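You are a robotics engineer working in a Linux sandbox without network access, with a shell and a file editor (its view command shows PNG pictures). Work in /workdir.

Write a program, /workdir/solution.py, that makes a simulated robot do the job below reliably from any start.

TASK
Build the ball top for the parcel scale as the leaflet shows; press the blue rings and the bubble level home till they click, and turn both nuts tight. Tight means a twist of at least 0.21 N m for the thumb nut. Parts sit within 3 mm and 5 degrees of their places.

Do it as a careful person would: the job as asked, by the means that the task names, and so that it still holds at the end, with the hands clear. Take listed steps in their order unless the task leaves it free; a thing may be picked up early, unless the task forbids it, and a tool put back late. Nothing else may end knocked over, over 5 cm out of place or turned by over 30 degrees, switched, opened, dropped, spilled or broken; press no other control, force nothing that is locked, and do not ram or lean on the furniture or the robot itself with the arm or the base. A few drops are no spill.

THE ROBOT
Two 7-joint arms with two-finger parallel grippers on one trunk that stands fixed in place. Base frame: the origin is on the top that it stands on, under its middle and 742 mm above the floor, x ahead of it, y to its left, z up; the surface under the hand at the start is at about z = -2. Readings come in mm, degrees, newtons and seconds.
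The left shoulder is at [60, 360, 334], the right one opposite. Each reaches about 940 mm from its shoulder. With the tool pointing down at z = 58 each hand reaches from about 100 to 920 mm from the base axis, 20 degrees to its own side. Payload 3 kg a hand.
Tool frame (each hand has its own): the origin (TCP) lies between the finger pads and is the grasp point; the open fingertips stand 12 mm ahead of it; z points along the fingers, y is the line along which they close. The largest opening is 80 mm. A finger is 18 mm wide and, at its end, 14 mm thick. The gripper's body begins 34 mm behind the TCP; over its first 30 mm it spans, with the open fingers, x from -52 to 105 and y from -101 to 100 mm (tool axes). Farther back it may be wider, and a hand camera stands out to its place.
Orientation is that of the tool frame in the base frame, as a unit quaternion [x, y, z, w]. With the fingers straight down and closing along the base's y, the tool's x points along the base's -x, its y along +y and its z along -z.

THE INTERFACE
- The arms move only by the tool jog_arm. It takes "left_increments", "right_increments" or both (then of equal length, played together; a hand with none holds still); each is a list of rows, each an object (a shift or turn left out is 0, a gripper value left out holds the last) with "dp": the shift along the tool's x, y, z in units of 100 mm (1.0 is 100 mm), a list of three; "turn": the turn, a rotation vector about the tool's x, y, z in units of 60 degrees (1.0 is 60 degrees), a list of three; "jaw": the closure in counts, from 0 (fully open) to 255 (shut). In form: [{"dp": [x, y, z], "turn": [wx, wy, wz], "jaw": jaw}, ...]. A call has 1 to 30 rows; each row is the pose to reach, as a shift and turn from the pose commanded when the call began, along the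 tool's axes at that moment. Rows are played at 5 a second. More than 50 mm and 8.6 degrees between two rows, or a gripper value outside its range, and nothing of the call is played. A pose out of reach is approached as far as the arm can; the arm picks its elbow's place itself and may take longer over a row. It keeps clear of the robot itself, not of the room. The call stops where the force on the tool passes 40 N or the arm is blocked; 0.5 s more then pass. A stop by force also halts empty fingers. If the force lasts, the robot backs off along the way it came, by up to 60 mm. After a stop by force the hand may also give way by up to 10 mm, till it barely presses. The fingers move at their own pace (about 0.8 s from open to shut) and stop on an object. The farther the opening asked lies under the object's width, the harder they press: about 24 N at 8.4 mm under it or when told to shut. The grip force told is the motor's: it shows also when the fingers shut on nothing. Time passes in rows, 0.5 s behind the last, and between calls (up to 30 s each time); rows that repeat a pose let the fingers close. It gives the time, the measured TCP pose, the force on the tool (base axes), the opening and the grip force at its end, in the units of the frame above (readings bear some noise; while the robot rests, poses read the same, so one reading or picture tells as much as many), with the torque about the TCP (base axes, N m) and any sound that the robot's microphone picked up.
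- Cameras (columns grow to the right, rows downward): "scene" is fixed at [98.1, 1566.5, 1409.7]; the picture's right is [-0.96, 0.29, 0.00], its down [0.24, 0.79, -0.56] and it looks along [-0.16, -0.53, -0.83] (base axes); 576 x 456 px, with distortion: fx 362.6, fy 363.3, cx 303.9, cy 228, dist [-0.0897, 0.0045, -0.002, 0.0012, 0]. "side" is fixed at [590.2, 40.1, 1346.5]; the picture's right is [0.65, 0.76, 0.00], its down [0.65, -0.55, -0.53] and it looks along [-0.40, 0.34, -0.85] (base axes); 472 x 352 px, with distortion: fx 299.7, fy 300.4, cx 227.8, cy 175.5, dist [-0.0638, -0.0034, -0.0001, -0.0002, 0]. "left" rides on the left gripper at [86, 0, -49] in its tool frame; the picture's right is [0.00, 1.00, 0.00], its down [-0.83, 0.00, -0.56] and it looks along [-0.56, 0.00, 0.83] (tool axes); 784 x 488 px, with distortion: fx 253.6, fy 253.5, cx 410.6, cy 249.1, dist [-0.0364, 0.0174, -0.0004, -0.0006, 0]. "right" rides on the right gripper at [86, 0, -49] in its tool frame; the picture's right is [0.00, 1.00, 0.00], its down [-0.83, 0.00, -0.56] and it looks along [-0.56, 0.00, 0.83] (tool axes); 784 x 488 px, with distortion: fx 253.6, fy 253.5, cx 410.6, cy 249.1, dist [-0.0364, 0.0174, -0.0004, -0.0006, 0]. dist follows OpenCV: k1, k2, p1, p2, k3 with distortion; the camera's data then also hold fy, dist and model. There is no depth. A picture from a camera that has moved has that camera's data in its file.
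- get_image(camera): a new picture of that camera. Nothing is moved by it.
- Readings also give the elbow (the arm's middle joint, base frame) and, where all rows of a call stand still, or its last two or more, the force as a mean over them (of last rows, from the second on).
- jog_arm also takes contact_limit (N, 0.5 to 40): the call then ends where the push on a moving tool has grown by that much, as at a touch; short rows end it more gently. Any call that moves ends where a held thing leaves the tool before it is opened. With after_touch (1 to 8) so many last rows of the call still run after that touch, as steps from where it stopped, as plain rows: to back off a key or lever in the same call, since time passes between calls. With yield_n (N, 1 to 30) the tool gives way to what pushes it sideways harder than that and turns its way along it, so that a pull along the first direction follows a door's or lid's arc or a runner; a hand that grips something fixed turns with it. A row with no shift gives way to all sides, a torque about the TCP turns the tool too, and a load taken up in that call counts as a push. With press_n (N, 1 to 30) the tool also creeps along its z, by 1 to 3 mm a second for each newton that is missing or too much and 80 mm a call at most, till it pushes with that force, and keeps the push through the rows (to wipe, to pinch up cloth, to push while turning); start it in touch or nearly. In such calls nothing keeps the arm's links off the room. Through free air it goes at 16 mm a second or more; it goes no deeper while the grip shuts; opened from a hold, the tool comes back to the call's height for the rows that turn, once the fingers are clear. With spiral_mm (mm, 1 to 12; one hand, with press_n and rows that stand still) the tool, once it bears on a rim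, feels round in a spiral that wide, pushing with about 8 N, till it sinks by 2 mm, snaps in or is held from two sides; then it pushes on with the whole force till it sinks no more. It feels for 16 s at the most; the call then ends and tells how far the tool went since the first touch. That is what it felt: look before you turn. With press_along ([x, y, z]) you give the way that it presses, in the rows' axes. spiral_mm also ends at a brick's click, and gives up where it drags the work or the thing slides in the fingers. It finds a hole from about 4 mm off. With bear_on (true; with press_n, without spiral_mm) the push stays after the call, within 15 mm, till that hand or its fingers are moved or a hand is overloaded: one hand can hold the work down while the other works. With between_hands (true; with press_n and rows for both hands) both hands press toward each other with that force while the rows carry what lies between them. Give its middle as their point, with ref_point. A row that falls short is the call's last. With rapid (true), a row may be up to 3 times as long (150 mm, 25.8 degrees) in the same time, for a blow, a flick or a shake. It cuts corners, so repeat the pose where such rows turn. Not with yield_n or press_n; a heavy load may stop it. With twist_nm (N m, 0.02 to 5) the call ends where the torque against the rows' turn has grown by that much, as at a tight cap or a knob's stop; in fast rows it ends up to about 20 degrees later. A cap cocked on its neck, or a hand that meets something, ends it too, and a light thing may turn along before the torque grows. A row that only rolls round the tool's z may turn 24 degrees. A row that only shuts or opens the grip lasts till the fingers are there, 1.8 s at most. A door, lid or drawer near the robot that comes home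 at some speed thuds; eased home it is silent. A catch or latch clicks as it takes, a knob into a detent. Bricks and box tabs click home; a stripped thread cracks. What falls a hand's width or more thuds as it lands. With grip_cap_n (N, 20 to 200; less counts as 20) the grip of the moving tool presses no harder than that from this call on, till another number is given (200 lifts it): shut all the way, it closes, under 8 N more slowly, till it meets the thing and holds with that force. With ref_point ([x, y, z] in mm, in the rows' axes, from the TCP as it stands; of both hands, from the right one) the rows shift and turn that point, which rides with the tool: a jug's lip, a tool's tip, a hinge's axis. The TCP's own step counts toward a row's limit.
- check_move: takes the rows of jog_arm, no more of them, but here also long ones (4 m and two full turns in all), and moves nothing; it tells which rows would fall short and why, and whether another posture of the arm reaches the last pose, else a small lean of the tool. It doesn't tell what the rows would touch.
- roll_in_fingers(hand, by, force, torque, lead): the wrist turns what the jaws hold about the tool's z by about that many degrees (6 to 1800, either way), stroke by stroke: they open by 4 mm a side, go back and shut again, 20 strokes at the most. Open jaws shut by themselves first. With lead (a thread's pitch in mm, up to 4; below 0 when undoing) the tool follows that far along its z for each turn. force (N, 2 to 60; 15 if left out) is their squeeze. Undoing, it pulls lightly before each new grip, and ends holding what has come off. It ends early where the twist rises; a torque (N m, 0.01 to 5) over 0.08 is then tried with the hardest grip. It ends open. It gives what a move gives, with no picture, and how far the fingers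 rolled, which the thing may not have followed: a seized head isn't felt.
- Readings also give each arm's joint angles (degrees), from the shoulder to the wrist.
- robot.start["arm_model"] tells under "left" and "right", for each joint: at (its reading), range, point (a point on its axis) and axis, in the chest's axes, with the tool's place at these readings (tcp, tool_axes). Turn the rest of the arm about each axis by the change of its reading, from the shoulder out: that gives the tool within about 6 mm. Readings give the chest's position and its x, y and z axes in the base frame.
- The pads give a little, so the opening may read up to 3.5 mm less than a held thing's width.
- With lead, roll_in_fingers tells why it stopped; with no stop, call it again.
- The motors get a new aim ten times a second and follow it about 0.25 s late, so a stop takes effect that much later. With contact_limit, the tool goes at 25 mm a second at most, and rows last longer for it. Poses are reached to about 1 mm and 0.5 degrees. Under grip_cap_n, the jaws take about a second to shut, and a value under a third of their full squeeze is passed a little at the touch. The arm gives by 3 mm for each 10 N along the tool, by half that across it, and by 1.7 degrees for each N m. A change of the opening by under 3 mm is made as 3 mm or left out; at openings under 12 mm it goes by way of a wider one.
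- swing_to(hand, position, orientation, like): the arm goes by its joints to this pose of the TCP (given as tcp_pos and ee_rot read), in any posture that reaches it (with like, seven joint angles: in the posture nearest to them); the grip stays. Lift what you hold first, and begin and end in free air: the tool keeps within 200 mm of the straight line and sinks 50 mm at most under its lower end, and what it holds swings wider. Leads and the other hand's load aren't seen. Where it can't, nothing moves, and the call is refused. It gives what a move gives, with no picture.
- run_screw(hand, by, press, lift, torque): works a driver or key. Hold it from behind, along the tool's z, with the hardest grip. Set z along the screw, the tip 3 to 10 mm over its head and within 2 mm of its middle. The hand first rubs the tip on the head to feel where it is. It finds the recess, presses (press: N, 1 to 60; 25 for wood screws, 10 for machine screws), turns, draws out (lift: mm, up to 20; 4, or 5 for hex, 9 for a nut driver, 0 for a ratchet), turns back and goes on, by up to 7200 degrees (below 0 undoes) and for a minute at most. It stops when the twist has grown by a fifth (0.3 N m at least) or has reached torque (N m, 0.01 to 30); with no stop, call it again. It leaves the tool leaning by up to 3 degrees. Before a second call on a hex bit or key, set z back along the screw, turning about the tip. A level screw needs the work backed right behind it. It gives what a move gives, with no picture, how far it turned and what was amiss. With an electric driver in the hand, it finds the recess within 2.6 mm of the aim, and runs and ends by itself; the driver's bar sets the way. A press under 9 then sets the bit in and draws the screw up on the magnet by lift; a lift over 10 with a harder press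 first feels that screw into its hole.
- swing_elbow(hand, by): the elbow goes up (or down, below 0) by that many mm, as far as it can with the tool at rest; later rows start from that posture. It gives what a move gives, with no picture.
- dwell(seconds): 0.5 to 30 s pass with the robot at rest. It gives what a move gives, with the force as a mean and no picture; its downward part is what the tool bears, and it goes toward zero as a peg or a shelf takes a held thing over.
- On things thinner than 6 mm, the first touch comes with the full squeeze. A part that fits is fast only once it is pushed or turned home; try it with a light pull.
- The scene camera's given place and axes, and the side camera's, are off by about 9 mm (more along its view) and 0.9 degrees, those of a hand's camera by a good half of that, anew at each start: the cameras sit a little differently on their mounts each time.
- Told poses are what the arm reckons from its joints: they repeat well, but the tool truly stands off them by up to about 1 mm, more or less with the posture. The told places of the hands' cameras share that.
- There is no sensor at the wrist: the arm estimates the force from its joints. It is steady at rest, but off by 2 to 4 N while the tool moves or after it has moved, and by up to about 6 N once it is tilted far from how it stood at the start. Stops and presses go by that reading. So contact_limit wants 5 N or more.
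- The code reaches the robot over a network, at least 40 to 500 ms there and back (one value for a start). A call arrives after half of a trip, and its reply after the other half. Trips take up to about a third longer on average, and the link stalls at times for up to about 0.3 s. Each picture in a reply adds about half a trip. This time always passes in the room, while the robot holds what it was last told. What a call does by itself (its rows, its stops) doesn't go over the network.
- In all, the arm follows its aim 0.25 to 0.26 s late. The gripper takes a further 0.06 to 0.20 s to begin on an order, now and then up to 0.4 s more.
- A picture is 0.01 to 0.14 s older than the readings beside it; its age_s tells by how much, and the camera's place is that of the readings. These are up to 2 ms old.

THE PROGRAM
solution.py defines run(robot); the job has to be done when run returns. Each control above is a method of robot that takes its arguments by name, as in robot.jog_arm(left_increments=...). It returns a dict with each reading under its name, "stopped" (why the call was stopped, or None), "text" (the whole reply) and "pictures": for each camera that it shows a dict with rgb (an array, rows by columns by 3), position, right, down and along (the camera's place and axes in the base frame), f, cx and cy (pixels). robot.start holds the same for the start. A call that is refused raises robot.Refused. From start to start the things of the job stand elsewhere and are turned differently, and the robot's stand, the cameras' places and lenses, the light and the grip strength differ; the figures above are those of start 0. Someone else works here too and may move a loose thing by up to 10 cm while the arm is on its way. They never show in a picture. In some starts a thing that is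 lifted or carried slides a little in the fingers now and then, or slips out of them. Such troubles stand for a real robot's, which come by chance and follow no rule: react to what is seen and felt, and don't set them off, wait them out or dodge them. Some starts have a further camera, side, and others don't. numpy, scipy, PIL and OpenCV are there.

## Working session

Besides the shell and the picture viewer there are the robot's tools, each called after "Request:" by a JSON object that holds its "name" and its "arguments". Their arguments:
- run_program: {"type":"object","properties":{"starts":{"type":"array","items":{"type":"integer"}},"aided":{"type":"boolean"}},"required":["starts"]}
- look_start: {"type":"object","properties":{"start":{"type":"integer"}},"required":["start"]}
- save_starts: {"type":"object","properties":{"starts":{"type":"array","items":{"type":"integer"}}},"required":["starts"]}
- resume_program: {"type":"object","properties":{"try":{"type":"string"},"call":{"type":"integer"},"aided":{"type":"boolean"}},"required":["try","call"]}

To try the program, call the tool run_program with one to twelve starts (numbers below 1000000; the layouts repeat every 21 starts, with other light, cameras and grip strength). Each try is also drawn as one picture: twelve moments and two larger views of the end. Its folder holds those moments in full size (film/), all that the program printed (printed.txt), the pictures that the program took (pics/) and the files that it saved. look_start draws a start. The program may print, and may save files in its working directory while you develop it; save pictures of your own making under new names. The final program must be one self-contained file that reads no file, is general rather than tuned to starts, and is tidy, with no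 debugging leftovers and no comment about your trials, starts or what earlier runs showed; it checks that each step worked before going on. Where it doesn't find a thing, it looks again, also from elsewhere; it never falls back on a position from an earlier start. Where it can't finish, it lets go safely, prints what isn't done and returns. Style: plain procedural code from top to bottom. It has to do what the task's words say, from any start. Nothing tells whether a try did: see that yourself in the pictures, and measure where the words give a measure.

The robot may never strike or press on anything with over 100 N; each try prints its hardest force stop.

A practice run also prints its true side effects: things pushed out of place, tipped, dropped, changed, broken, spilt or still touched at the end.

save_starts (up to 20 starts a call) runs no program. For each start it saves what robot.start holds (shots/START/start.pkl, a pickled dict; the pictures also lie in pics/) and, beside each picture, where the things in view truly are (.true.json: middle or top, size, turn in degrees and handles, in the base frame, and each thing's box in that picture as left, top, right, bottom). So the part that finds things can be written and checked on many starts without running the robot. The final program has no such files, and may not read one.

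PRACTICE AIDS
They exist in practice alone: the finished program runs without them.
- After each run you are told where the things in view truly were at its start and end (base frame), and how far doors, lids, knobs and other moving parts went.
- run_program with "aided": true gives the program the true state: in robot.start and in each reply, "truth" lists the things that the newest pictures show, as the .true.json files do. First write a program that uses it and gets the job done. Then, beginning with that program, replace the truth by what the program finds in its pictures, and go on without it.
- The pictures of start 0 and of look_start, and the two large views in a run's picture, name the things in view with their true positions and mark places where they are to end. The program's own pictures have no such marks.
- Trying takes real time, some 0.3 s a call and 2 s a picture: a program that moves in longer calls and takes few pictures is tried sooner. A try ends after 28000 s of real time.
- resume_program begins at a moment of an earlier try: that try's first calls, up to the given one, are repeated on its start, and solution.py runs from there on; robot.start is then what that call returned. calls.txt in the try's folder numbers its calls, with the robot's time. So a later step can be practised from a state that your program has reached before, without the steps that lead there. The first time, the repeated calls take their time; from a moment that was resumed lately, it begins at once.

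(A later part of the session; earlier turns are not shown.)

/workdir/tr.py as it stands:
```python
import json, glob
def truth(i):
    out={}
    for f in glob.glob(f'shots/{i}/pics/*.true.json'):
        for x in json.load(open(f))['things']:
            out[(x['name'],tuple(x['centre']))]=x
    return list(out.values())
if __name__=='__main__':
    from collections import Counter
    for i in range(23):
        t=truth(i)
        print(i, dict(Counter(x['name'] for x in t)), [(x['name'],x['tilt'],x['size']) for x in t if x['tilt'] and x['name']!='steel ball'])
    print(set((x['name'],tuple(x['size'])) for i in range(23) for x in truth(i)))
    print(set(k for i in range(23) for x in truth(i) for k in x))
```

```bash
cd /workdir; python3 -c "
import pickle, json, os
from tr import truth
for i in sorted(map(int,os.listdir('shots')),key=lambda i:(i%21,i)):
    if i%21 in (0,2,3,4,5,6,7,8,9,12,20):
        s=pickle.load(open(f'shots/{i}/start.pkl','rb'))
        print(i%21,i, s['left_tcp_pos'], [(x['centre'][:2],x['yaw'],x['foot_top_z'][0]) for x in truth(i) if x['name'] in('ball top platter','stop bar')], len(s['pictures']))
"
cat > solution.py <<'E'
import numpy as np, time, os, sys, pickle
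from scipy.spatial.transform import Rotation as Rot
def run(robot):
    print(os.getcwd(), os.listdir('.'), sys.version, os.cpu_count())
    st={'r':robot.start}
    def show(r):
        print(r['text'][-900:]); print({k:type(v).__name__ for k,v in r.items() if not k.startswith(('left','right'))}, list(r['pictures']))
    def go(p,R,h='left',jaw=None,**kw):
        r=st['r']; p0=np.array(r[h+'_tcp_pos']); R0=Rot.from_quat(r[h+'_ee_rot'])
        d=R0.inv().apply(np.array(p)-p0); w=(R0.inv()*R).as_rotvec(degrees=True)
        n=int(max(np.linalg.norm(d)/40,np.linalg.norm(w)/8))+1
        rows=[{'dp':list(d*(i+1)/n/100),'turn':list(w*(i+1)/n/60)} for i in range(n)]
        if jaw is not None: rows[0]['jaw']=jaw
        t=time.time()
        st['r']=robot.jog_arm(**{h+'_increments':rows},**kw)
        print('go',np.round(p),st['r'][h+'_tcp_pos'],st['r']['stopped'],st['r'][h+'_joint angles'],round(time.time()-t,2), list(st['r']['pictures']))
        return st['r']
    D=Rot.from_quat([0,1,0,0])
    def ori(yaw,pitch=0): return Rot.from_euler('z',yaw,degrees=True)*Rot.from_euler('y',pitch,degrees=True)*D
    for t in robot.start['truth']: print(t)
    r=go([404,522,200],ori(0,30)); show(r)
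    t=time.time(); r=robot.get_image(camera='left'); print(time.time()-t); show(r)
    for t in r['truth']: print(t['name'],t['centre'])
    for p,o in [([404,522,90],ori(0)),([404,522,90],ori(80)),([260,495,55],ori(-60)),([354,330,45],ori(-90)),([420,260,60],ori(-90)),([480,700,50],ori(90))]:
        go([p[0],p[1],120],o); go(p,o); r=robot.get_image(camera='left'); go([p[0],p[1],120],o)
        print([(t['name'],t['centre']) for t in r['truth']])
    print(robot.check_move(left_increments=[{'dp':[0,0,0.5]},{'dp':[-8,0,0.5]}]))
    print(robot.check_move(left_increments=[{'dp':[0,0,0.5]}]))
E
```

```text
0 0 [68.1, 779.8, 353.2] [([451.0, 678.0], -103.0, -2.0), ([653.0, 849.0], -101.0, -2.0)] 4
0 21 [450.5, 499.9, 319.4] [([405.0, 483.0], -103.0, -8.0), ([607.0, 655.0], -101.0, -8.0)] 4
0 42 [68.4, 779.9, 317.0] [([405.0, 483.0], -103.0, -6.0), ([607.0, 655.0], -101.0, -6.0)] 4
0 63 [68.5, 779.7, 272.5] [([451.0, 678.0], -103.0, -6.0), ([653.0, 849.0], -101.0, -6.0)] 4
2 2 [355.6, 550.5, 283.4] [([468.0, 410.0], -123.0, -5.0), ([701.0, 524.0], -123.0, -5.0)] 4
2 23 [394.8, 474.5, 299.8] [([468.0, 410.0], -123.0, -5.0), ([701.0, 524.0], -123.0, -5.0)] 4
3 3 [477.6, 291.6, 303.3] [([287.0, 132.0], 174.0, -5.0), ([458.0, 291.0], -96.0, -5.0)] 4
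3 24 [509.0, 363.4, 266.4] [([287.0, 132.0], 174.0, -3.0), ([458.0, 291.0], -96.0, -3.0)] 4
4 4 [443.3, 492.7, 319.6] [([374.0, 302.0], -100.0, -2.0), ([564.0, 469.0], -95.0, -2.0)] 4
4 25 [340.6, 479.7, 307.5] [([374.0, 302.0], -100.0, -4.0), ([564.0, 469.0], -95.0, -4.0)] 4
5 5 [390.8, 546.3, 247.0] [([271.0, 380.0], 91.0, -3.0), ([473.0, 534.0], -93.0, -3.0)] 4
5 26 [458.8, 490.7, 329.2] [([271.0, 380.0], 91.0, -8.0), ([473.0, 534.0], -93.0, -8.0)] 4
5 47 [372.8, 469.1, 294.0] [([271.0, 380.0], 91.0, -5.0), ([473.0, 534.0], -93.0, -5.0)] 4
5 68 [339.5, 494.0, 259.0] [([271.0, 380.0], 91.0, -5.0), ([474.0, 534.0], -93.0, -5.0)] 4
6 6 [192.2, 758.4, 352.6] [([613.0, 747.0], 53.0, -4.0), ([965.0, 875.0], -47.0, -4.0)] 4
6 27 [192.4, 758.6, 316.7] [([613.0, 747.0], 53.0, -1.0), ([965.0, 875.0], -47.0, -1.0)] 4
6 48 [337.8, 478.0, 310.9] [([462.0, 489.0], 53.0, -9.0), ([813.0, 616.0], -47.0, -9.0)] 4
6 69 [380.9, 446.3, 301.2] [([462.0, 488.0], 53.0, -6.0), ([813.0, 616.0], -47.0, -6.0)] 4
6 90 [69.2, 779.7, 289.8] [([613.0, 747.0], 53.0, -3.0), ([965.0, 875.0], -47.0, -3.0)] 4
6 111 [68.7, 779.6, 336.2] [([613.0, 747.0], 53.0, 0.0), ([965.0, 875.0], -47.0, 0.0)] 4
6 132 [415.9, 527.3, 255.7] [([462.0, 489.0], 53.0, -8.0), ([813.0, 616.0], -47.0, -8.0)] 4
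7 7 [486.5, 276.6, 271.7] [([316.0, 138.0], -84.0, -6.0), ([448.0, 320.0], -85.0, -6.0)] 4
7 28 [598.5, 307.6, 282.3] [([316.0, 138.0], -84.0, -8.0), ([448.0, 320.0], -85.0, -8.0)] 4
8 8 [637.8, 158.7, 290.1] [([229.0, 52.0], 168.0, -9.0), ([471.0, 246.0], -103.0, -9.0)] 4
8 29 [591.3, 304.4, 257.7] [([284.0, 96.0], 168.0, 0.0), ([527.0, 290.0], -103.0, 0.0)] 4
9 9 [424.9, 519.8, 341.0] [([512.0, 485.0], -129.0, -6.0), ([748.0, 581.0], -122.0, -6.0)] 4
9 30 [468.4, 481.4, 322.7] [([244.0, 140.0], -84.0, -3.0), ([343.0, 375.0], -77.0, -3.0)] 4
9 51 [431.1, 501.9, 346.4] [([512.0, 485.0], -129.0, -10.0), ([749.0, 581.0], -122.0, -10.0)] 4
12 12 [68.6, 780.0, 274.5] [([392.0, 577.0], -100.0, -4.0), ([569.0, 741.0], -94.0, -4.0)] 4
12 33 [68.1, 779.4, 335.8] [([410.0, 675.0], -100.0, -2.0), ([587.0, 839.0], -94.0, -2.0)] 4
20 20 [458.5, 491.1, 314.3] [([345.0, 304.0], -96.0, 0.0), ([611.0, 560.0], -171.0, 0.0)] 4
20 41 [429.6, 495.6, 293.8] [([345.0, 304.0], -96.0, -1.0), ([611.0, 560.0], -171.0, -1.0)] 4
```

Request:
{"name": "run_program", "arguments": {"starts": [1], "aided": true}}

```text
start 1: the program ran to its end; ended at 38 s after 28 calls; force stops 0; side effects: none; picture: runs/005_start1/film.png
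truly, at the start (base frame, mm): ball top platter middle [404.0, 522.0, 26.0], turned -101.0 degrees; ball cup middle [260.0, 491.0, 9.0], turned -15.0 degrees; steel ball middle [428.0, 734.0, 5.0], turned 107.0 degrees; ball cup middle [206.0, 679.0, 9.0], turned 63.0 degrees; steel ball middle [430.0, 293.0, 5.0], turned -121.0 degrees; ball cup middle [292.0, 789.0, 9.0], turned 128.0 degrees; steel ball middle [283.0, 561.0, 5.0], turned 81.0 degrees; ball cup middle [361.0, 785.0, 9.0], turned 97.0 degrees; steel ball middle [515.0, 192.0, 5.0], turned 163.0 degrees; ball cup middle [591.0, 649.0, 9.0], turned -136.0 degrees; steel ball middle [511.0, 244.0, 5.0], turned 163.0 degrees; stop bar middle [639.0, 723.0, 6.0], turned 176.0 degrees; retaining ring middle [279.0, 363.0, -1.0], turned 88.0 degrees; retaining ring middle [283.0, 262.0, -1.0], turned -3.0 degrees; retaining ring middle [354.0, 327.0, -1.0], turned 60.0 degrees; retaining ring middle [178.0, 457.0, -1.0], turned 115.0 degrees
truly, at the end (base frame, mm): ball top platter middle [404.0, 522.0, 26.0], turned -101.0 degrees; ball cup middle [260.0, 491.0, 9.0], turned -15.0 degrees; steel ball middle [428.0, 734.0, 5.0], turned 107.0 degrees; ball cup middle [206.0, 679.0, 9.0], turned 63.0 degrees; steel ball middle [430.0, 293.0, 5.0], turned -121.0 degrees; ball cup middle [292.0, 789.0, 9.0], turned 128.0 degrees; ball cup middle [361.0, 785.0, 9.0], turned 97.0 degrees; steel ball middle [515.0, 192.0, 5.0], turned 163.0 degrees; ball cup middle [591.0, 649.0, 9.0], turned -136.0 degrees; steel ball middle [511.0, 244.0, 5.0], turned 163.0 degrees; stop bar middle [639.0, 723.0, 6.0], turned 176.0 degrees; retaining ring middle [279.0, 363.0, -1.0], turned 88.0 degrees; retaining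 ring middle [283.0, 262.0, -1.0], turned -3.0 degrees; retaining ring middle [354.0, 327.0, -1.0], turned 60.0 degrees; retaining ring middle [178.0, 457.0, -1.0], turned 115.0 degrees; retaining ring middle [196.0, 297.0, -1.0], turned -101.0 degrees
0, 'tilt': 0, 'foot_top_z': [-7.0, 4.0]}, {'name': 'retaining ring', 'centre': [196.0, 297.0, -1.0], 'size': [40.0, 40.0, 12.0], 'yaw': -101.0, 'tilt': 0, 'foot_top_z': [-7.0, 4.0]}], 'pictures': {}}
{'stopped': None, 'text': 'every row is in reach', 'every row is in reach': '', 'truth': [{'name': 'ball top platter', 'centre': [404.0, 522.0, 26.0], 'size': [240.0, 170.0, 67.0], 'yaw': -101.0, 'tilt': 0, 'foot_top_z': [-7.0, 60.0]}, {'name': 'ball cup', 'centre': [260.0, 491.0, 9.0], 'size': [38.0, 38.0, 32.0], 'yaw': -15.0, 'tilt': 0, 'foot_top_z': [-7.0, 25.0]}, {'name': 'steel ball', 'centre': [428.0, 734.0, 5.0], 'size': [25.0, 25.0, 25.0], 'yaw': 107.0, 'tilt': 0, 'foot_top_z': [-7.0, 18.0]}, {'name': 'ball cup', 'centre': [206.0, 679.0, 9.0], 'size': [38.0, 38.0, 32.0], 'yaw': 63.0, 'tilt': 0, 'foot_top_z': [-7.0, 25.0]}, {'name': 'steel ball', 'centre': [430.0, 293.0, 5.0], 'size': [25.0, 25.0, 25.0], 'yaw': -121.0, 'tilt': 0, 'foot_top_z': [-7.0, 18.0]}, {'name': 'ball cup', 'centre': [292.0, 789.0, 9.0], 'size': [38.0, 38.0, 32.0], 'yaw': 128.0, 'tilt': 0, 'foot_top_z': [-7.0, 25.0]}, {'name': 'ball cup', 'centre': [361.0, 785.0, 9.0], 'size': [38.0, 38.0, 32.0], 'yaw': 97.0, 'tilt': 0, 'foot_top_z': [-7.0, 25.0]}, {'name': 'steel ball', 'centre': [515.0, 192.0, 5.0], 'size': [25.0, 25.0, 25.0], 'yaw': 163.0, 'tilt': 0, 'foot_top_z': [-7.0, 18.0]}, {'name': 'ball cup', 'centre': [591.0, 649.0, 9.0], 'size': [38.0, 38.0, 32.0], 'yaw': -136.0, 'tilt': 0, 'foot_top_z': [-7.0, 25.0]}, {'name': 'steel ball', 'centre': [511.0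, 244.0, 5.0], 'size': [25.0, 25.0, 25.0], 'yaw': 163.0, 'tilt': 0, 'foot_top_z': [-7.0, 18.0]}, {'name': 'stop bar', 'centre': [639.0, 723.0, 6.0], 'size': [220.0, 20.0, 26.0], 'yaw': 176.0, 'tilt': 0, 'foot_top_z': [-7.0, 19.0]}, {'name': 'retaining ring', 'centre': [279.0, 363.0, -1.0], 'size': [40.0, 40.0, 12.0], 'yaw': 88.0, 'tilt': 0, 'foot_top_z': [-7.0, 4.0]}, {'name': 'retaining ring', 'centre': [283.0, 262.0, -1.0], 'size': [40.0, 40.0, 12.0], 'yaw': -3.0, 'tilt': 0, 'foot_top_z': [-7.0, 4.0]}, {'name': 'retaining ring', 'centre': [354.0, 327.0, -1.0], 'size': [40.0, 40.0, 12.0], 'yaw': 60.0, 'tilt': 0, 'foot_top_z': [-7.0, 4.0]}, {'name': 'retaining ring', 'centre': [178.0, 457.0, -1.0], 'size': [40.0, 40.0, 12.0], 'yaw': 115.0, 'tilt': 0, 'foot_top_z': [-7.0, 4.0]}, {'name': 'retaining ring', 'centre': [196.0, 297.0, -1.0], 'size': [40.0, 40.0, 12.0], 'yaw': -101.0, 'tilt': 0, 'foot_top_z': [-7.0, 4.0]}], 'pictures': {}}
```

```bash
cd /workdir; ls runs/005_start1 runs/005_start1/pics; grep -v "^{'name\|^\[(\|^ball\|^steel\|^retain" runs/005_start1/printed.txt | cut -c1-420 | head -70; cat runs/005_start1/calls.txt | head -5 | cut -c1-300; python3 -c "
import cv2,glob,numpy as np
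f=sorted(glob.glob('runs/005_start1/pics/*left.png'));print(f)
ims=[cv2.imread(x)[::-1,::-1] for x in f][-7:]; ims.append(ims[0]*0)
cv2.imwrite('v/a.png',np.vstack([np.hstack(ims[i:i+2]) for i in range(0,8,2)]))"
```

```text
runs/005_start1:
calls.txt
film
film.png
pics
printed.txt
solution.py

runs/005_start1/pics:
000_left.json
000_left.png
000_right.json
000_right.png
000_scene.json
000_scene.png
000_side.json
000_side.png
002_left.json
002_left.png
005_left.json
005_left.png
010_left.json
010_left.png
016_left.json
016_left.png
021_left.json
021_left.png
025_left.json
025_left.png
031_left.json
031_left.png
/workdir/runs/005_start1 ['.link', 'solution.py', 'printed.txt', 'pics'] 3.13.15 (main, Aug  5 2026, 12:25:43) [GCC 15.3.0] 2
go [404 522 200] [404.9, 522.2, 199.2] None [-28.2, 0.0, 7.6, 137.8, -10.6, 71.2, -14.7] 0.72 []
time: 1.5
left_tcp_pos: [404.9, 522.2, 199.2]
left_ee_rot: [0.001, 0.965, -0.002, -0.261]
left_wrist_force: [1.4, 0.6, 0.4]
left_moment: [-0.1, 0.25, 0.04]
left_opening: 80.1
left_grasp_force: 0.0
left_joint angles: [-28.2, 0.0, 7.6, 137.8, -10.6, 71.2, -14.7]
left_elbow: [136.9, 389.0, 650.1]
right_tcp_pos: [557.5, 47.3, 339.5]
right_ee_rot: [-0.001, 1.0, 0.0, 0.0]
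right_wrist_force: [-1.2, -0.6, -0.4]
right_moment: [0.1, -0.06, -0.02]
right_opening: 80.1
right_grasp_force: 0.2
right_joint angles: [35.6, 16.3, 4.2, 95.7, -1.3, 68.0, 40.0]
right_elbow: [193.2, -256.9, 614.0]
left joints allow a turn about the tool's z of: [190.0, -130.0]
chest position: [0.0, -0.0, 333.9]
chest axes: [[1.0, -0.0001, 0.0], [0.0001, 1.0, 0.0], [0.0, 0.0, 1.0]]
{'stopped': 'NoneType', 'text': 'str', 'time': 'float', 'chest position': 'list', 'chest axes': 'list', 'truth': 'list', 'pictures': 'dict'} []
1.6330888271331787
taken
{'stopped': 'NoneType', 'text': 'str', 'taken': 'str', 'truth': 'list', 'pictures': 'dict'} ['left']
stop bar [639.0, 723.0, 6.0]
go [404 522 120] [404.5, 522.1, 121.0] None [-29.0, -2.1, 3.9, 160.2, 0.6, 21.4, -25.7] 0.89 []
go [404 522  90] [403.2, 521.8, 90.2] None [-28.9, 4.3, 3.4, 159.6, -1.8, 16.1, -23.8] 0.58 []
go [404 522 120] [403.9, 521.4, 120.0] None [-28.7, -1.8, 3.6, 159.8, 0.9, 22.1, -25.9] 0.61 []
go [404 522 120] [404.1, 522.7, 119.5] None [-30.2, -1.7, 4.9, 160.0, 0.3, 21.5, 54.5] 1.77 []
go [404 522  90] [403.9, 521.5, 90.0] None [-30.0, 4.3, 4.5, 159.5, -2.3, 16.4, 56.7] 0.5 []
go [404 522 120] [403.8, 522.1, 119.5] None [-30.1, -1.8, 5.0, 159.9, 1.4, 21.9, 53.4] 0.63 []
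go [260 495 120] [278.0, 499.9, 120.5] None [-88.9, -86.8, 91.0, 173.7, 90.3, 86.7, -127.0] 2.75 []
go [260 495  55] [276.1, 499.2, 109.6] None [-89.5, -78.5, 91.7, 173.7, 90.1, 78.6, -130.2] 0.86 []
go [260 495 120] [276.0, 499.6, 110.4] None [-89.4, -79.5, 91.7, 173.8, 90.2, 79.6, -131.1] 0.58 []
go [354 330 120] [286.0, 481.7, 110.9] None [-84.7, -81.0, 92.0, 173.6, 90.1, 81.0, -130.9] 0.59 []
go [354 330  45] [353.4, 328.5, 46.3] None [-69.4, -62.0, 106.3, 163.8, 97.2, 58.7, -141.3] 1.14 []
go [354 330 120] [353.8, 330.9, 120.2] None [-58.2, -58.8, 85.9, 167.8, 79.0, 60.5, -134.3] 0.65 []
go [420 260 120] [420.1, 260.8, 119.2] None [-64.8, -59.1, 92.3, 154.0, 77.2, 61.6, -124.8] 0.73 []
go [420 260  60] [420.7, 259.8, 60.4] None [-72.1, -60.0, 104.9, 151.7, 87.4, 57.0, -129.0] 0.65 []
go [420 260 120] [419.2, 260.0, 120.2] None [-64.1, -58.7, 92.1, 154.4, 77.0, 60.8, -124.4] 0.73 []
go [480 700 120] [480.2, 699.2, 118.6] None [-144.5, -72.0, 98.4, 122.8, 78.9, 73.8, 5.7] 3.19 []
go [480 700  50] [480.4, 700.3, 49.5] None [-147.2, -76.3, 106.1, 121.3, 86.2, 69.2, 4.0] 0.94 []
go [480 700 120] [479.6, 700.2, 121.1] None [-144.2, -71.7, 98.2, 123.2, 78.8, 73.2, 5.4] 0.74 []
{'stopped': None, 'text': 'left hand would fall short: row 2 (row 2: joint 1, 2 at its end (1 is at the shoulder); short by 678.0 mm and 0.0 degrees; no clear posture reaches the last pose from here)', 'left hand would fall short': 'row 2 (row 2: joint 1, 2 at its end (1 is at the shoulder); short by 678.0 mm and 0.0 degrees; no clear posture reaches the last pose from here)', 'truth': [{'name': 'ball top platter', '
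{'stopped': None, 'text': 'every row is in reach', 'every row is in reach': '', 'truth': [{'name': 'ball top platter', 'centre': [404.0, 522.0, 26.0], 'size': [240.0, 170.0, 67.0], 'yaw': -101.0, 'tilt': 0, 'foot_top_z': [-7.0, 60.0]}, {'name': 'ball cup', 'centre': [260.0, 491.0, 9.0], 'size': [38.0, 38.0, 32.0], 'yaw': -15.0, 'tilt': 0, 'foot_top_z': [-7.0, 25.0]}, {'name': 'steel ball', 'centre': [428.0, 734.0, 5.
1 1.5 s jog_arm
2 1.9 s get_image
3 3.6 s jog_arm
4 4.7 s jog_arm
5 5.0 s get_image
['runs/005_start1/pics/000_left.png', 'runs/005_start1/pics/002_left.png', 'runs/005_start1/pics/005_left.png', 'runs/005_start1/pics/010_left.png', 'runs/005_start1/pics/016_left.png', 'runs/005_start1/pics/021_left.png', 'runs/005_start1/pics/025_left.png', 'runs/005_start1/pics/031_left.png']
```

View /workdir/v/a.png

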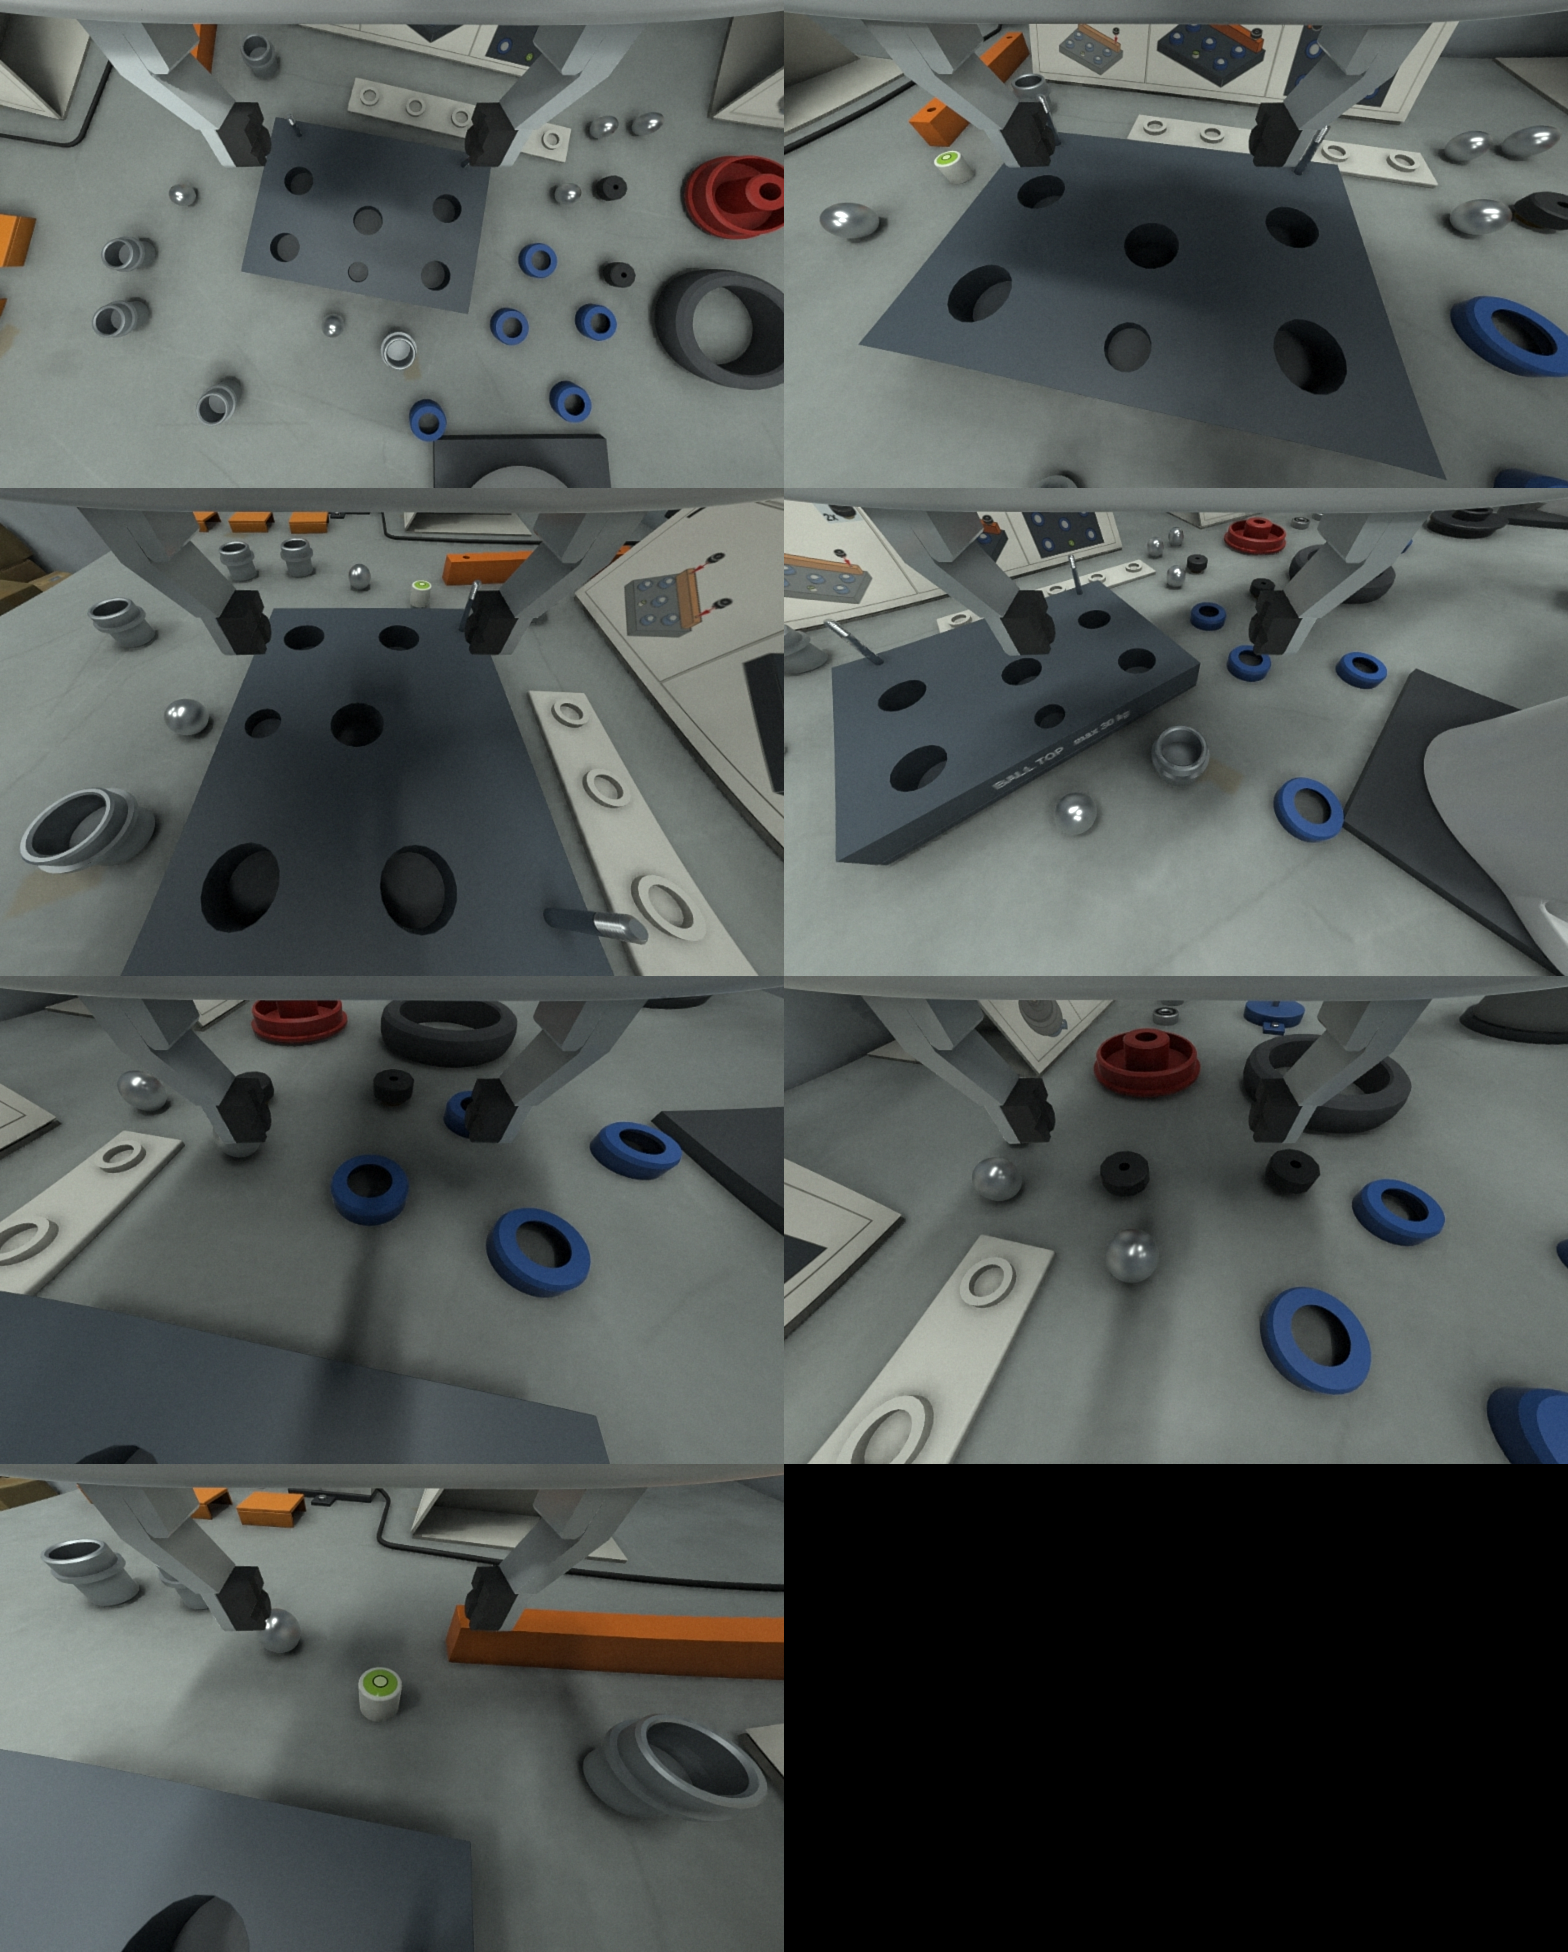

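```bash
cd /workdir
cat > cam.py <<'E'
import numpy as np, cv2, json
from scipy.spatial.transform import Rotation as Rot
from scipy.optimize import least_squares
from scipy.ndimage import map_coordinates
def load(f):
    d=json.load(open(f.replace('.png','.json'))); d['rgb']=cv2.imread(f)[:,:,::-1].copy()
    d['R0']=Rot.from_matrix(np.array([d['right'],d['down'],d['along']]).T).as_matrix(); d['p0']=np.array(d['position'],float)
    d['g']=cv2.GaussianBlur(d['rgb'].astype(np.float32),(0,0),0.7)
    return d
def pose(d,m): return d['p0']+d['R0']@m[:3], d['R0']@Rot.from_rotvec(m[3:]/100).as_matrix()
def proj(d,P,m=np.zeros(6)):
    p,R=pose(d,m); c=(P-p)@R; z=np.maximum(c[...,2],1); x=c[...,0]/z; y=c[...,1]/z
    k1,k2,p1,p2,k3=d['dist']; r=np.minimum(x*x+y*y,9); s=1+r*(k1+r*(k2+r*k3))
    return np.stack([d['f']*(x*s+2*p1*x*y+p2*(r+2*x*x))+d['cx'], d['fy']*(y*s+p1*(r+2*y*y)+2*p2*x*y)+d['cy']],-1)
def back(d,uv,z,m=np.zeros(6)):
    p,R=pose(d,m); K=np.array([[d['f'],0,d['cx']],[0,d['fy'],d['cy']],[0,0,1]])
    n=cv2.undistortPoints(np.array(uv,float).reshape(-1,1,2),K,np.array(d['dist'],float))[:,0]
    r=np.c_[n,np.ones(len(n))]@R.T
    return p+r*((z-p[2])/r[:,2:])
def ortho(d,c,yaw,z,half,res,m=np.zeros(6)):
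    a=np.radians(yaw); u=np.array([np.cos(a),np.sin(a),0]); v=np.array([-u[1],u[0],0])
    X,Y=np.meshgrid(np.arange(-half[0],half[0],res),-np.arange(-half[1],half[1],res))
    uv=proj(d,np.array([c[0],c[1],z])+X[...,None]*u+Y[...,None]*v,m).astype(np.float32)
    return cv2.remap(d['rgb'],uv[...,0],uv[...,1],cv2.INTER_CUBIC)
E
cat runs/005_start1/pics/002_left.json; python3 -c "
from cam import *
ims=[ortho(load(f'runs/005_start1/pics/{k}_left.png'),(404,522),-101,18,(140,105),1/3) for k in ('002','005','010','016')]
im=np.vstack([np.hstack(ims[:2]),np.hstack(ims[2:])])
cv2.imwrite('v/a.png',(255*(im[:,:,::-1]/255)**0.6).astype(np.uint8))
"
```

```text
{"position": [355.0, 522.8, 283.7], "right": [0.0029, 1.0, -0.0044], "down": [0.9974, -0.0026, 0.0714], "along": [0.0714, -0.0046, -0.9974], "f": 253.6, "cx": 410.6, "cy": 249.1, "fy": 253.5, "dist": [-0.0364, 0.0174, -0.0004, -0.0006, 0], "model": "radial", "age_s": 0.027}
```

View /workdir/v/a.png

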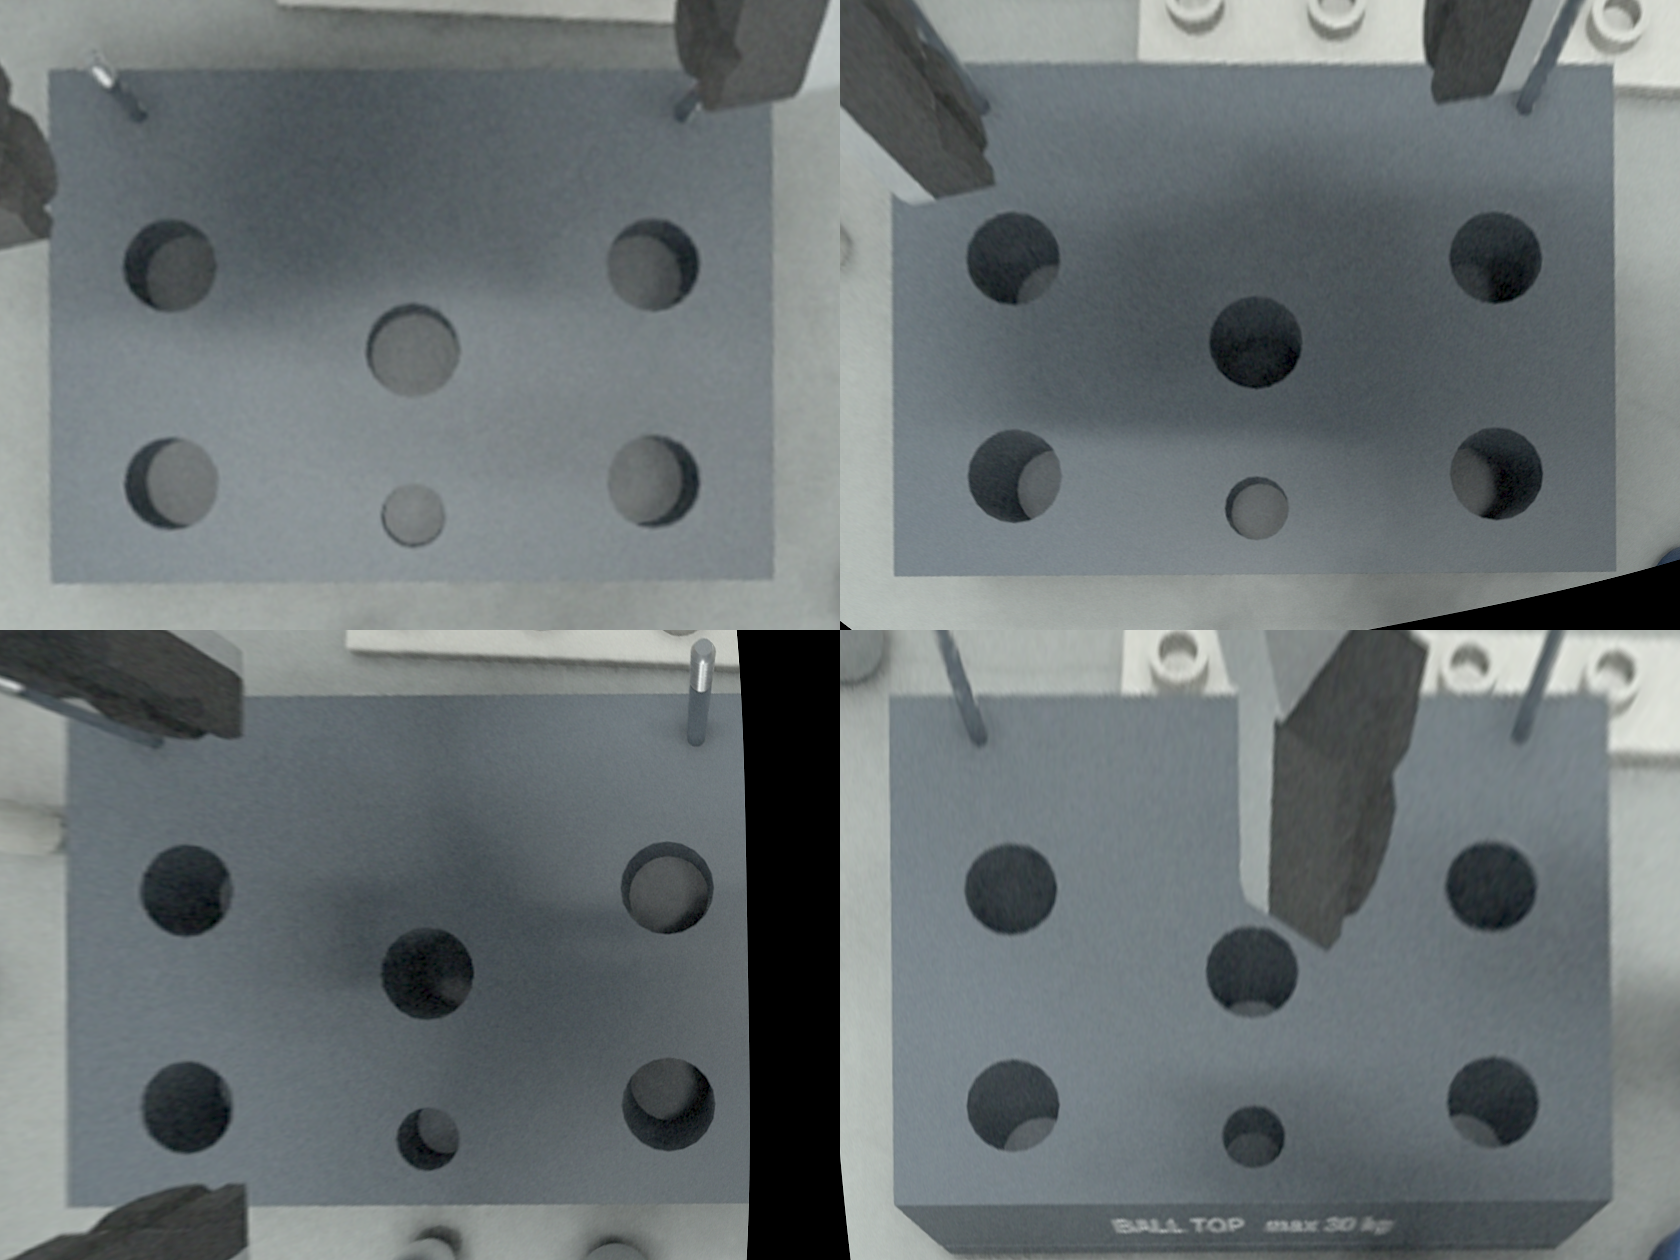

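```bash
cd /workdir; cat >> cam.py <<'E'
def circ(c,r,n=40):
    a=np.arange(n)*2*np.pi/n; N=np.c_[np.cos(a),np.sin(a),0*a]
    return np.array(c)+r*N, np.c_[-N[:,1],N[:,0],0*a]
def seg(a,b,n):
    a=np.array(a,float);b=np.array(b,float); t=(np.arange(n)+.5)/n
    return a+np.outer(t,b-a), np.tile((b-a)/np.linalg.norm(b-a),(n,1))
def edges(d,P,T,m,reach,thr=1.5):
    uv=proj(d,P,m); t=proj(d,P+T*.1,m)-uv; t/=np.linalg.norm(t,axis=1,keepdims=True)+1e-9; n=np.c_[-t[:,1],t[:,0]]
    s=np.arange(-reach-1,reach+1.01,.5)
    prof=0
    for o in(-1,0,1):
        q=(uv[:,None]+s[None,:,None]*n[:,None]+o*t[:,None]).astype(np.float32)
        prof=prof+cv2.remap(d['g'],q[...,0],q[...,1],cv2.INTER_CUBIC)/3
    g=np.linalg.norm(prof[:,2:]-prof[:,:-2],axis=2)/3**.5; s=s[1:-1]
    k=1+np.argmax((g*np.exp(-.5*(s/reach)**2))[:,1:-1]*((g[:,1:-1]>=g[:,2:])&(g[:,1:-1]>=g[:,:-2])),1); i=np.arange(len(P))
    a,b,c=g[i,k-1],g[i,k],g[i,k+1]; off=s[k]+.25*np.clip((a-c)/(a-2*b+c-1e-9),-1,1)
    H,W=d['g'].shape[:2]
    ok=(b>thr)&(uv[:,0]>8)&(uv[:,0]<W-8)&(uv[:,1]>8)&(uv[:,1]<H-30)
    return uv+off[:,None]*n,n,ok*np.minimum(b/6,1)
E
cat > t1.py <<'E'
from cam import *
np.set_printoptions(precision=2,suppress=True,linewidth=150)
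ds=[load(f'runs/005_start1/pics/{k}_left.png') for k in ('002','005','010','016')]
def model(g):
    parts=[circ((sx*g[0],y,0),g[5]) for sx in(1,-1) for y in (g[1],g[2])]+[circ((0,g[3],0),g[5]),circ((0,g[4],0),g[6])]
    c=[(120+g[7],85+g[7],0),(-120-g[7],85+g[7],0),(-120-g[7],-85-g[7],0),(120+g[7],-85-g[7],0)]
    parts+=[seg(c[i-1],c[i],50) for i in range(4)]
    return np.vstack([p[0] for p in parts]),np.vstack([p[1] for p in parts])
def world(x):
    P,T=model(x[10:18]); R=Rot.from_euler('z',x[3],degrees=True)
    return R.apply(P)+x[:3],R.apply(T)
for free in (0.001,1):
  x=np.r_[404,522,18,-101,np.zeros(6),80,20,-52,-8,-63,15.3,10.3,0,np.zeros(24)]
  for reach in(10,6,3,2,2):
    P,T=world(x); E=[edges(d,P,T,x[4:10]+x[18+6*i:24+6*i],reach) for i,d in enumerate(ds)]
    def res(x):
        P,_=world(x)
        return np.concatenate([((proj(d,P,x[4:10]+x[18+6*i:24+6*i])-e[0])*e[1]).sum(1)*e[2] for i,(d,e) in enumerate(zip(ds,E))]+[x[4:10]/30,x[18:]*.3/free])
    r=least_squares(res,x,loss='cauchy',f_scale=max(reach/6,.4)); x=r.x
  print(x[:4],x[4:10],x[10:18],np.median(abs(r.fun)));print(x[18:].reshape(4,6))
E
python3 t1.py
```

```text
[ 404.58  521.8    21.8  -101.18] [-0.51  4.06 -2.03  0.08 -1.    0.58] [ 80.04  20.03 -52.05  -8.02 -63.08  15.36  10.51   0.07] 0.14238628463060127
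[[-0.    0.   -0.   -0.   -0.    0.  ]
 [-0.   -0.76 -0.    0.   -0.   -0.  ]
 [ 0.   -0.    0.    0.    0.   -0.  ]
 [ 0.    0.   -0.   -0.    0.59  0.  ]]
[ 404.08  521.72   23.69 -100.66] [-1.28  4.76 -3.44  0.13 -0.46 -0.13] [ 79.89  20.08 -51.87  -7.92 -62.88  15.33  10.48  -0.16] 0.09227832236503752
[[-0.4   0.23 -0.3   0.37 -0.26 -0.13]
 [-0.03 -0.61 -0.13  0.03 -0.04 -0.15]
 [ 0.09  0.19  0.29 -0.07  0.2  -0.02]
 [ 0.3   0.14  0.1  -0.31  0.08  0.31]]
```

```bash
cd /workdir
python3 -c "
from cam import *
m=np.array([-0.9,4.4,-2.7,.1,-.7,.3])
d=load('runs/005_start1/pics/031_left.png');print(back(d,[783-380,487-(1681-1464)],13,m))
d=load('runs/005_start1/pics/025_left.png');print(back(d,[[783-(1124-784),487-(1166-976)],[783-(1296-784),487-(1164-976)]],9,m))
"
cat > dev.py <<'E'
import numpy as np, time
from scipy.spatial.transform import Rotation as Rot
np.set_printoptions(precision=1,suppress=True,linewidth=170)
D=Rot.from_quat([0,1,0,0])
def ori(yaw,pitch=0): return Rot.from_euler('z',yaw,degrees=True)*Rot.from_euler('y',pitch,degrees=True)*D
class Dev:
    def __init__(s,robot,h='left'):
        s.robot=robot; s.h=h; s.r=robot.start if h+'_tcp_pos' in robot.start else robot.dwell(seconds=.5); s.sync()
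    def sync(s): s.p=s.pos(); s.R=Rot.from_quat(s.r[s.h+'_ee_rot'])
    def pos(s): return np.array(s.r[s.h+'_tcp_pos'])
    def show(s,tag):
        r=s.r;h=s.h
        extra=[l for l in r['text'].split('\n') if not l.startswith(('left_','right_','chest','time','head','left joints','right joints'))]
        print(f"{r['time']:.1f}",tag,s.pos(),'err',s.pos()-s.p,(s.R.inv()*Rot.from_quat(r[h+'_ee_rot'])).as_rotvec(degrees=True),'F',r[h+'_wrist_force'],'Mz',r[h+'_moment'][2],'op',r[h+'_opening'],r[h+'_grasp_force'],'q',np.round(r[h+'_joint angles']).astype(int),*extra)
    def go(s,p,R=None,op=None,step=40,hold=0,**kw):
        R=s.R if R is None else R
        d=s.R.inv().apply(np.array(p)-s.p); w=(s.R.inv()*R).as_rotvec(degrees=True)
        n=int(max(np.linalg.norm(d)/step,np.linalg.norm(w)/8))+1
        rows=[{'dp':list(d*min(i+1,n)/n/100),'turn':list(w*min(i+1,n)/n/60)} for i in range(n+hold)]
        if op is not None: rows[0]['jaw']=round(255*(1-op/80))
        s.r=s.robot.jog_arm(**{s.h+'_increments':rows},**kw); s.p=np.array(p,float); s.R=R
        s.show('go'+''.join(' '+k for k in kw))
        if s.r['stopped'] or 'press_n' in kw: s.sync()
    def rel(s,d,**kw): s.go(s.p+d,**kw)
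    def jaw(s,op,**kw): s.go(s.p,op=op,**kw)
    def pic(s): return s.robot.get_image(camera=s.h)
    def swing(s,p,R,like=None):
        try: s.r=s.robot.swing_to(hand=s.h,position=list(map(float,p)),orientation=list(R.as_quat()),**({'like':list(map(float,like))} if like is not None else {}))
        except s.robot.Refused as e: print('refused',e); return False
        s.p=np.array(p,float); s.R=R; s.show('swing'); return True
    def truth(s,near):
        t=s.robot.get_image(camera='scene')['truth']
        print('   T',[(x['name'],x['centre'],x['tilt'],x['foot_top_z']) for x in t if np.linalg.norm(np.array(x['centre'][:2])-near[:2])<30 or 'platter' in x['name']])
E
cat > solution.py <<'E'
import sys; sys.path.insert(0,'/workdir')
from dev import *
def run(robot):
    d=Dev(robot); Z=-7
    PR=Rot.from_euler('z',-101,degrees=True)
    def on(x,y,z): return PR.apply([x,y,0])+[404.3,521.8,Z+z]
    d.go(on(0,30,80),ori(0),op=0)
    d.pic()
    for k in ([.5,0,0],[.5,0,0],[-1,0,0],[0,.5,0],[0,0,0]): d.rel(k)
    d.r=robot.dwell(seconds=2); d.show('dwell')
    d.go(on(0,30,30),step=4,contact_limit=5)
    d.rel([0,0,60])
    d.go([330,720,Z+80],ori(30)); d.go([330,720,Z+30]); d.go([330,720,Z],step=2,contact_limit=5); d.rel([0,0,60])
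    d.go([361,785,Z+70],op=60); d.pic(); d.go([361,785,Z+34]); d.pic(); d.jaw(0); d.pic(); d.rel([0,0,70]); d.pic()
    d.go(on(-80,-52,100)); d.go(on(-80,-52,70)); d.pic()
    d.rel([0,0,0],hold=4,press_n=10,spiral_mm=4); d.pic()
    d.jaw(55); d.rel([0,0,40]); d.pic(); d.truth(d.p)
    d.go([428,734,Z+100],ori(70),op=45); d.go([428,734,Z+15]); d.jaw(0); d.rel([0,0,85]); d.pic()
    d.go(on(-80,-52,100),ori(30)); d.go(on(-80,-52,66)); d.go(on(-80,-52,40),step=3,contact_limit=5); d.pic(); d.jaw(35); d.rel([0,0,40]); d.pic(); d.truth(d.p)
    d.go([354,327,Z+100],ori(-10),op=60); d.go([354,327,Z+60],ori(-100)); d.go([354,327,Z+14]); d.pic(); d.jaw(0); d.rel([0,0,85]); d.pic()
    d.go(on(-80,-52,100),ori(0)); d.go(on(-80,-52,64)); d.pic()
    d.rel([0,0,0],hold=4,press_n=28,spiral_mm=3); d.pic()
    d.jaw(55); d.rel([0,0,40]); d.pic(); d.truth(d.p)
E
```

```text
[[484.97468858 689.18076541  13.        ]]
[[437.38121476 238.44832893   9.        ]
 [337.10205384 237.06372585   9.        ]]
```

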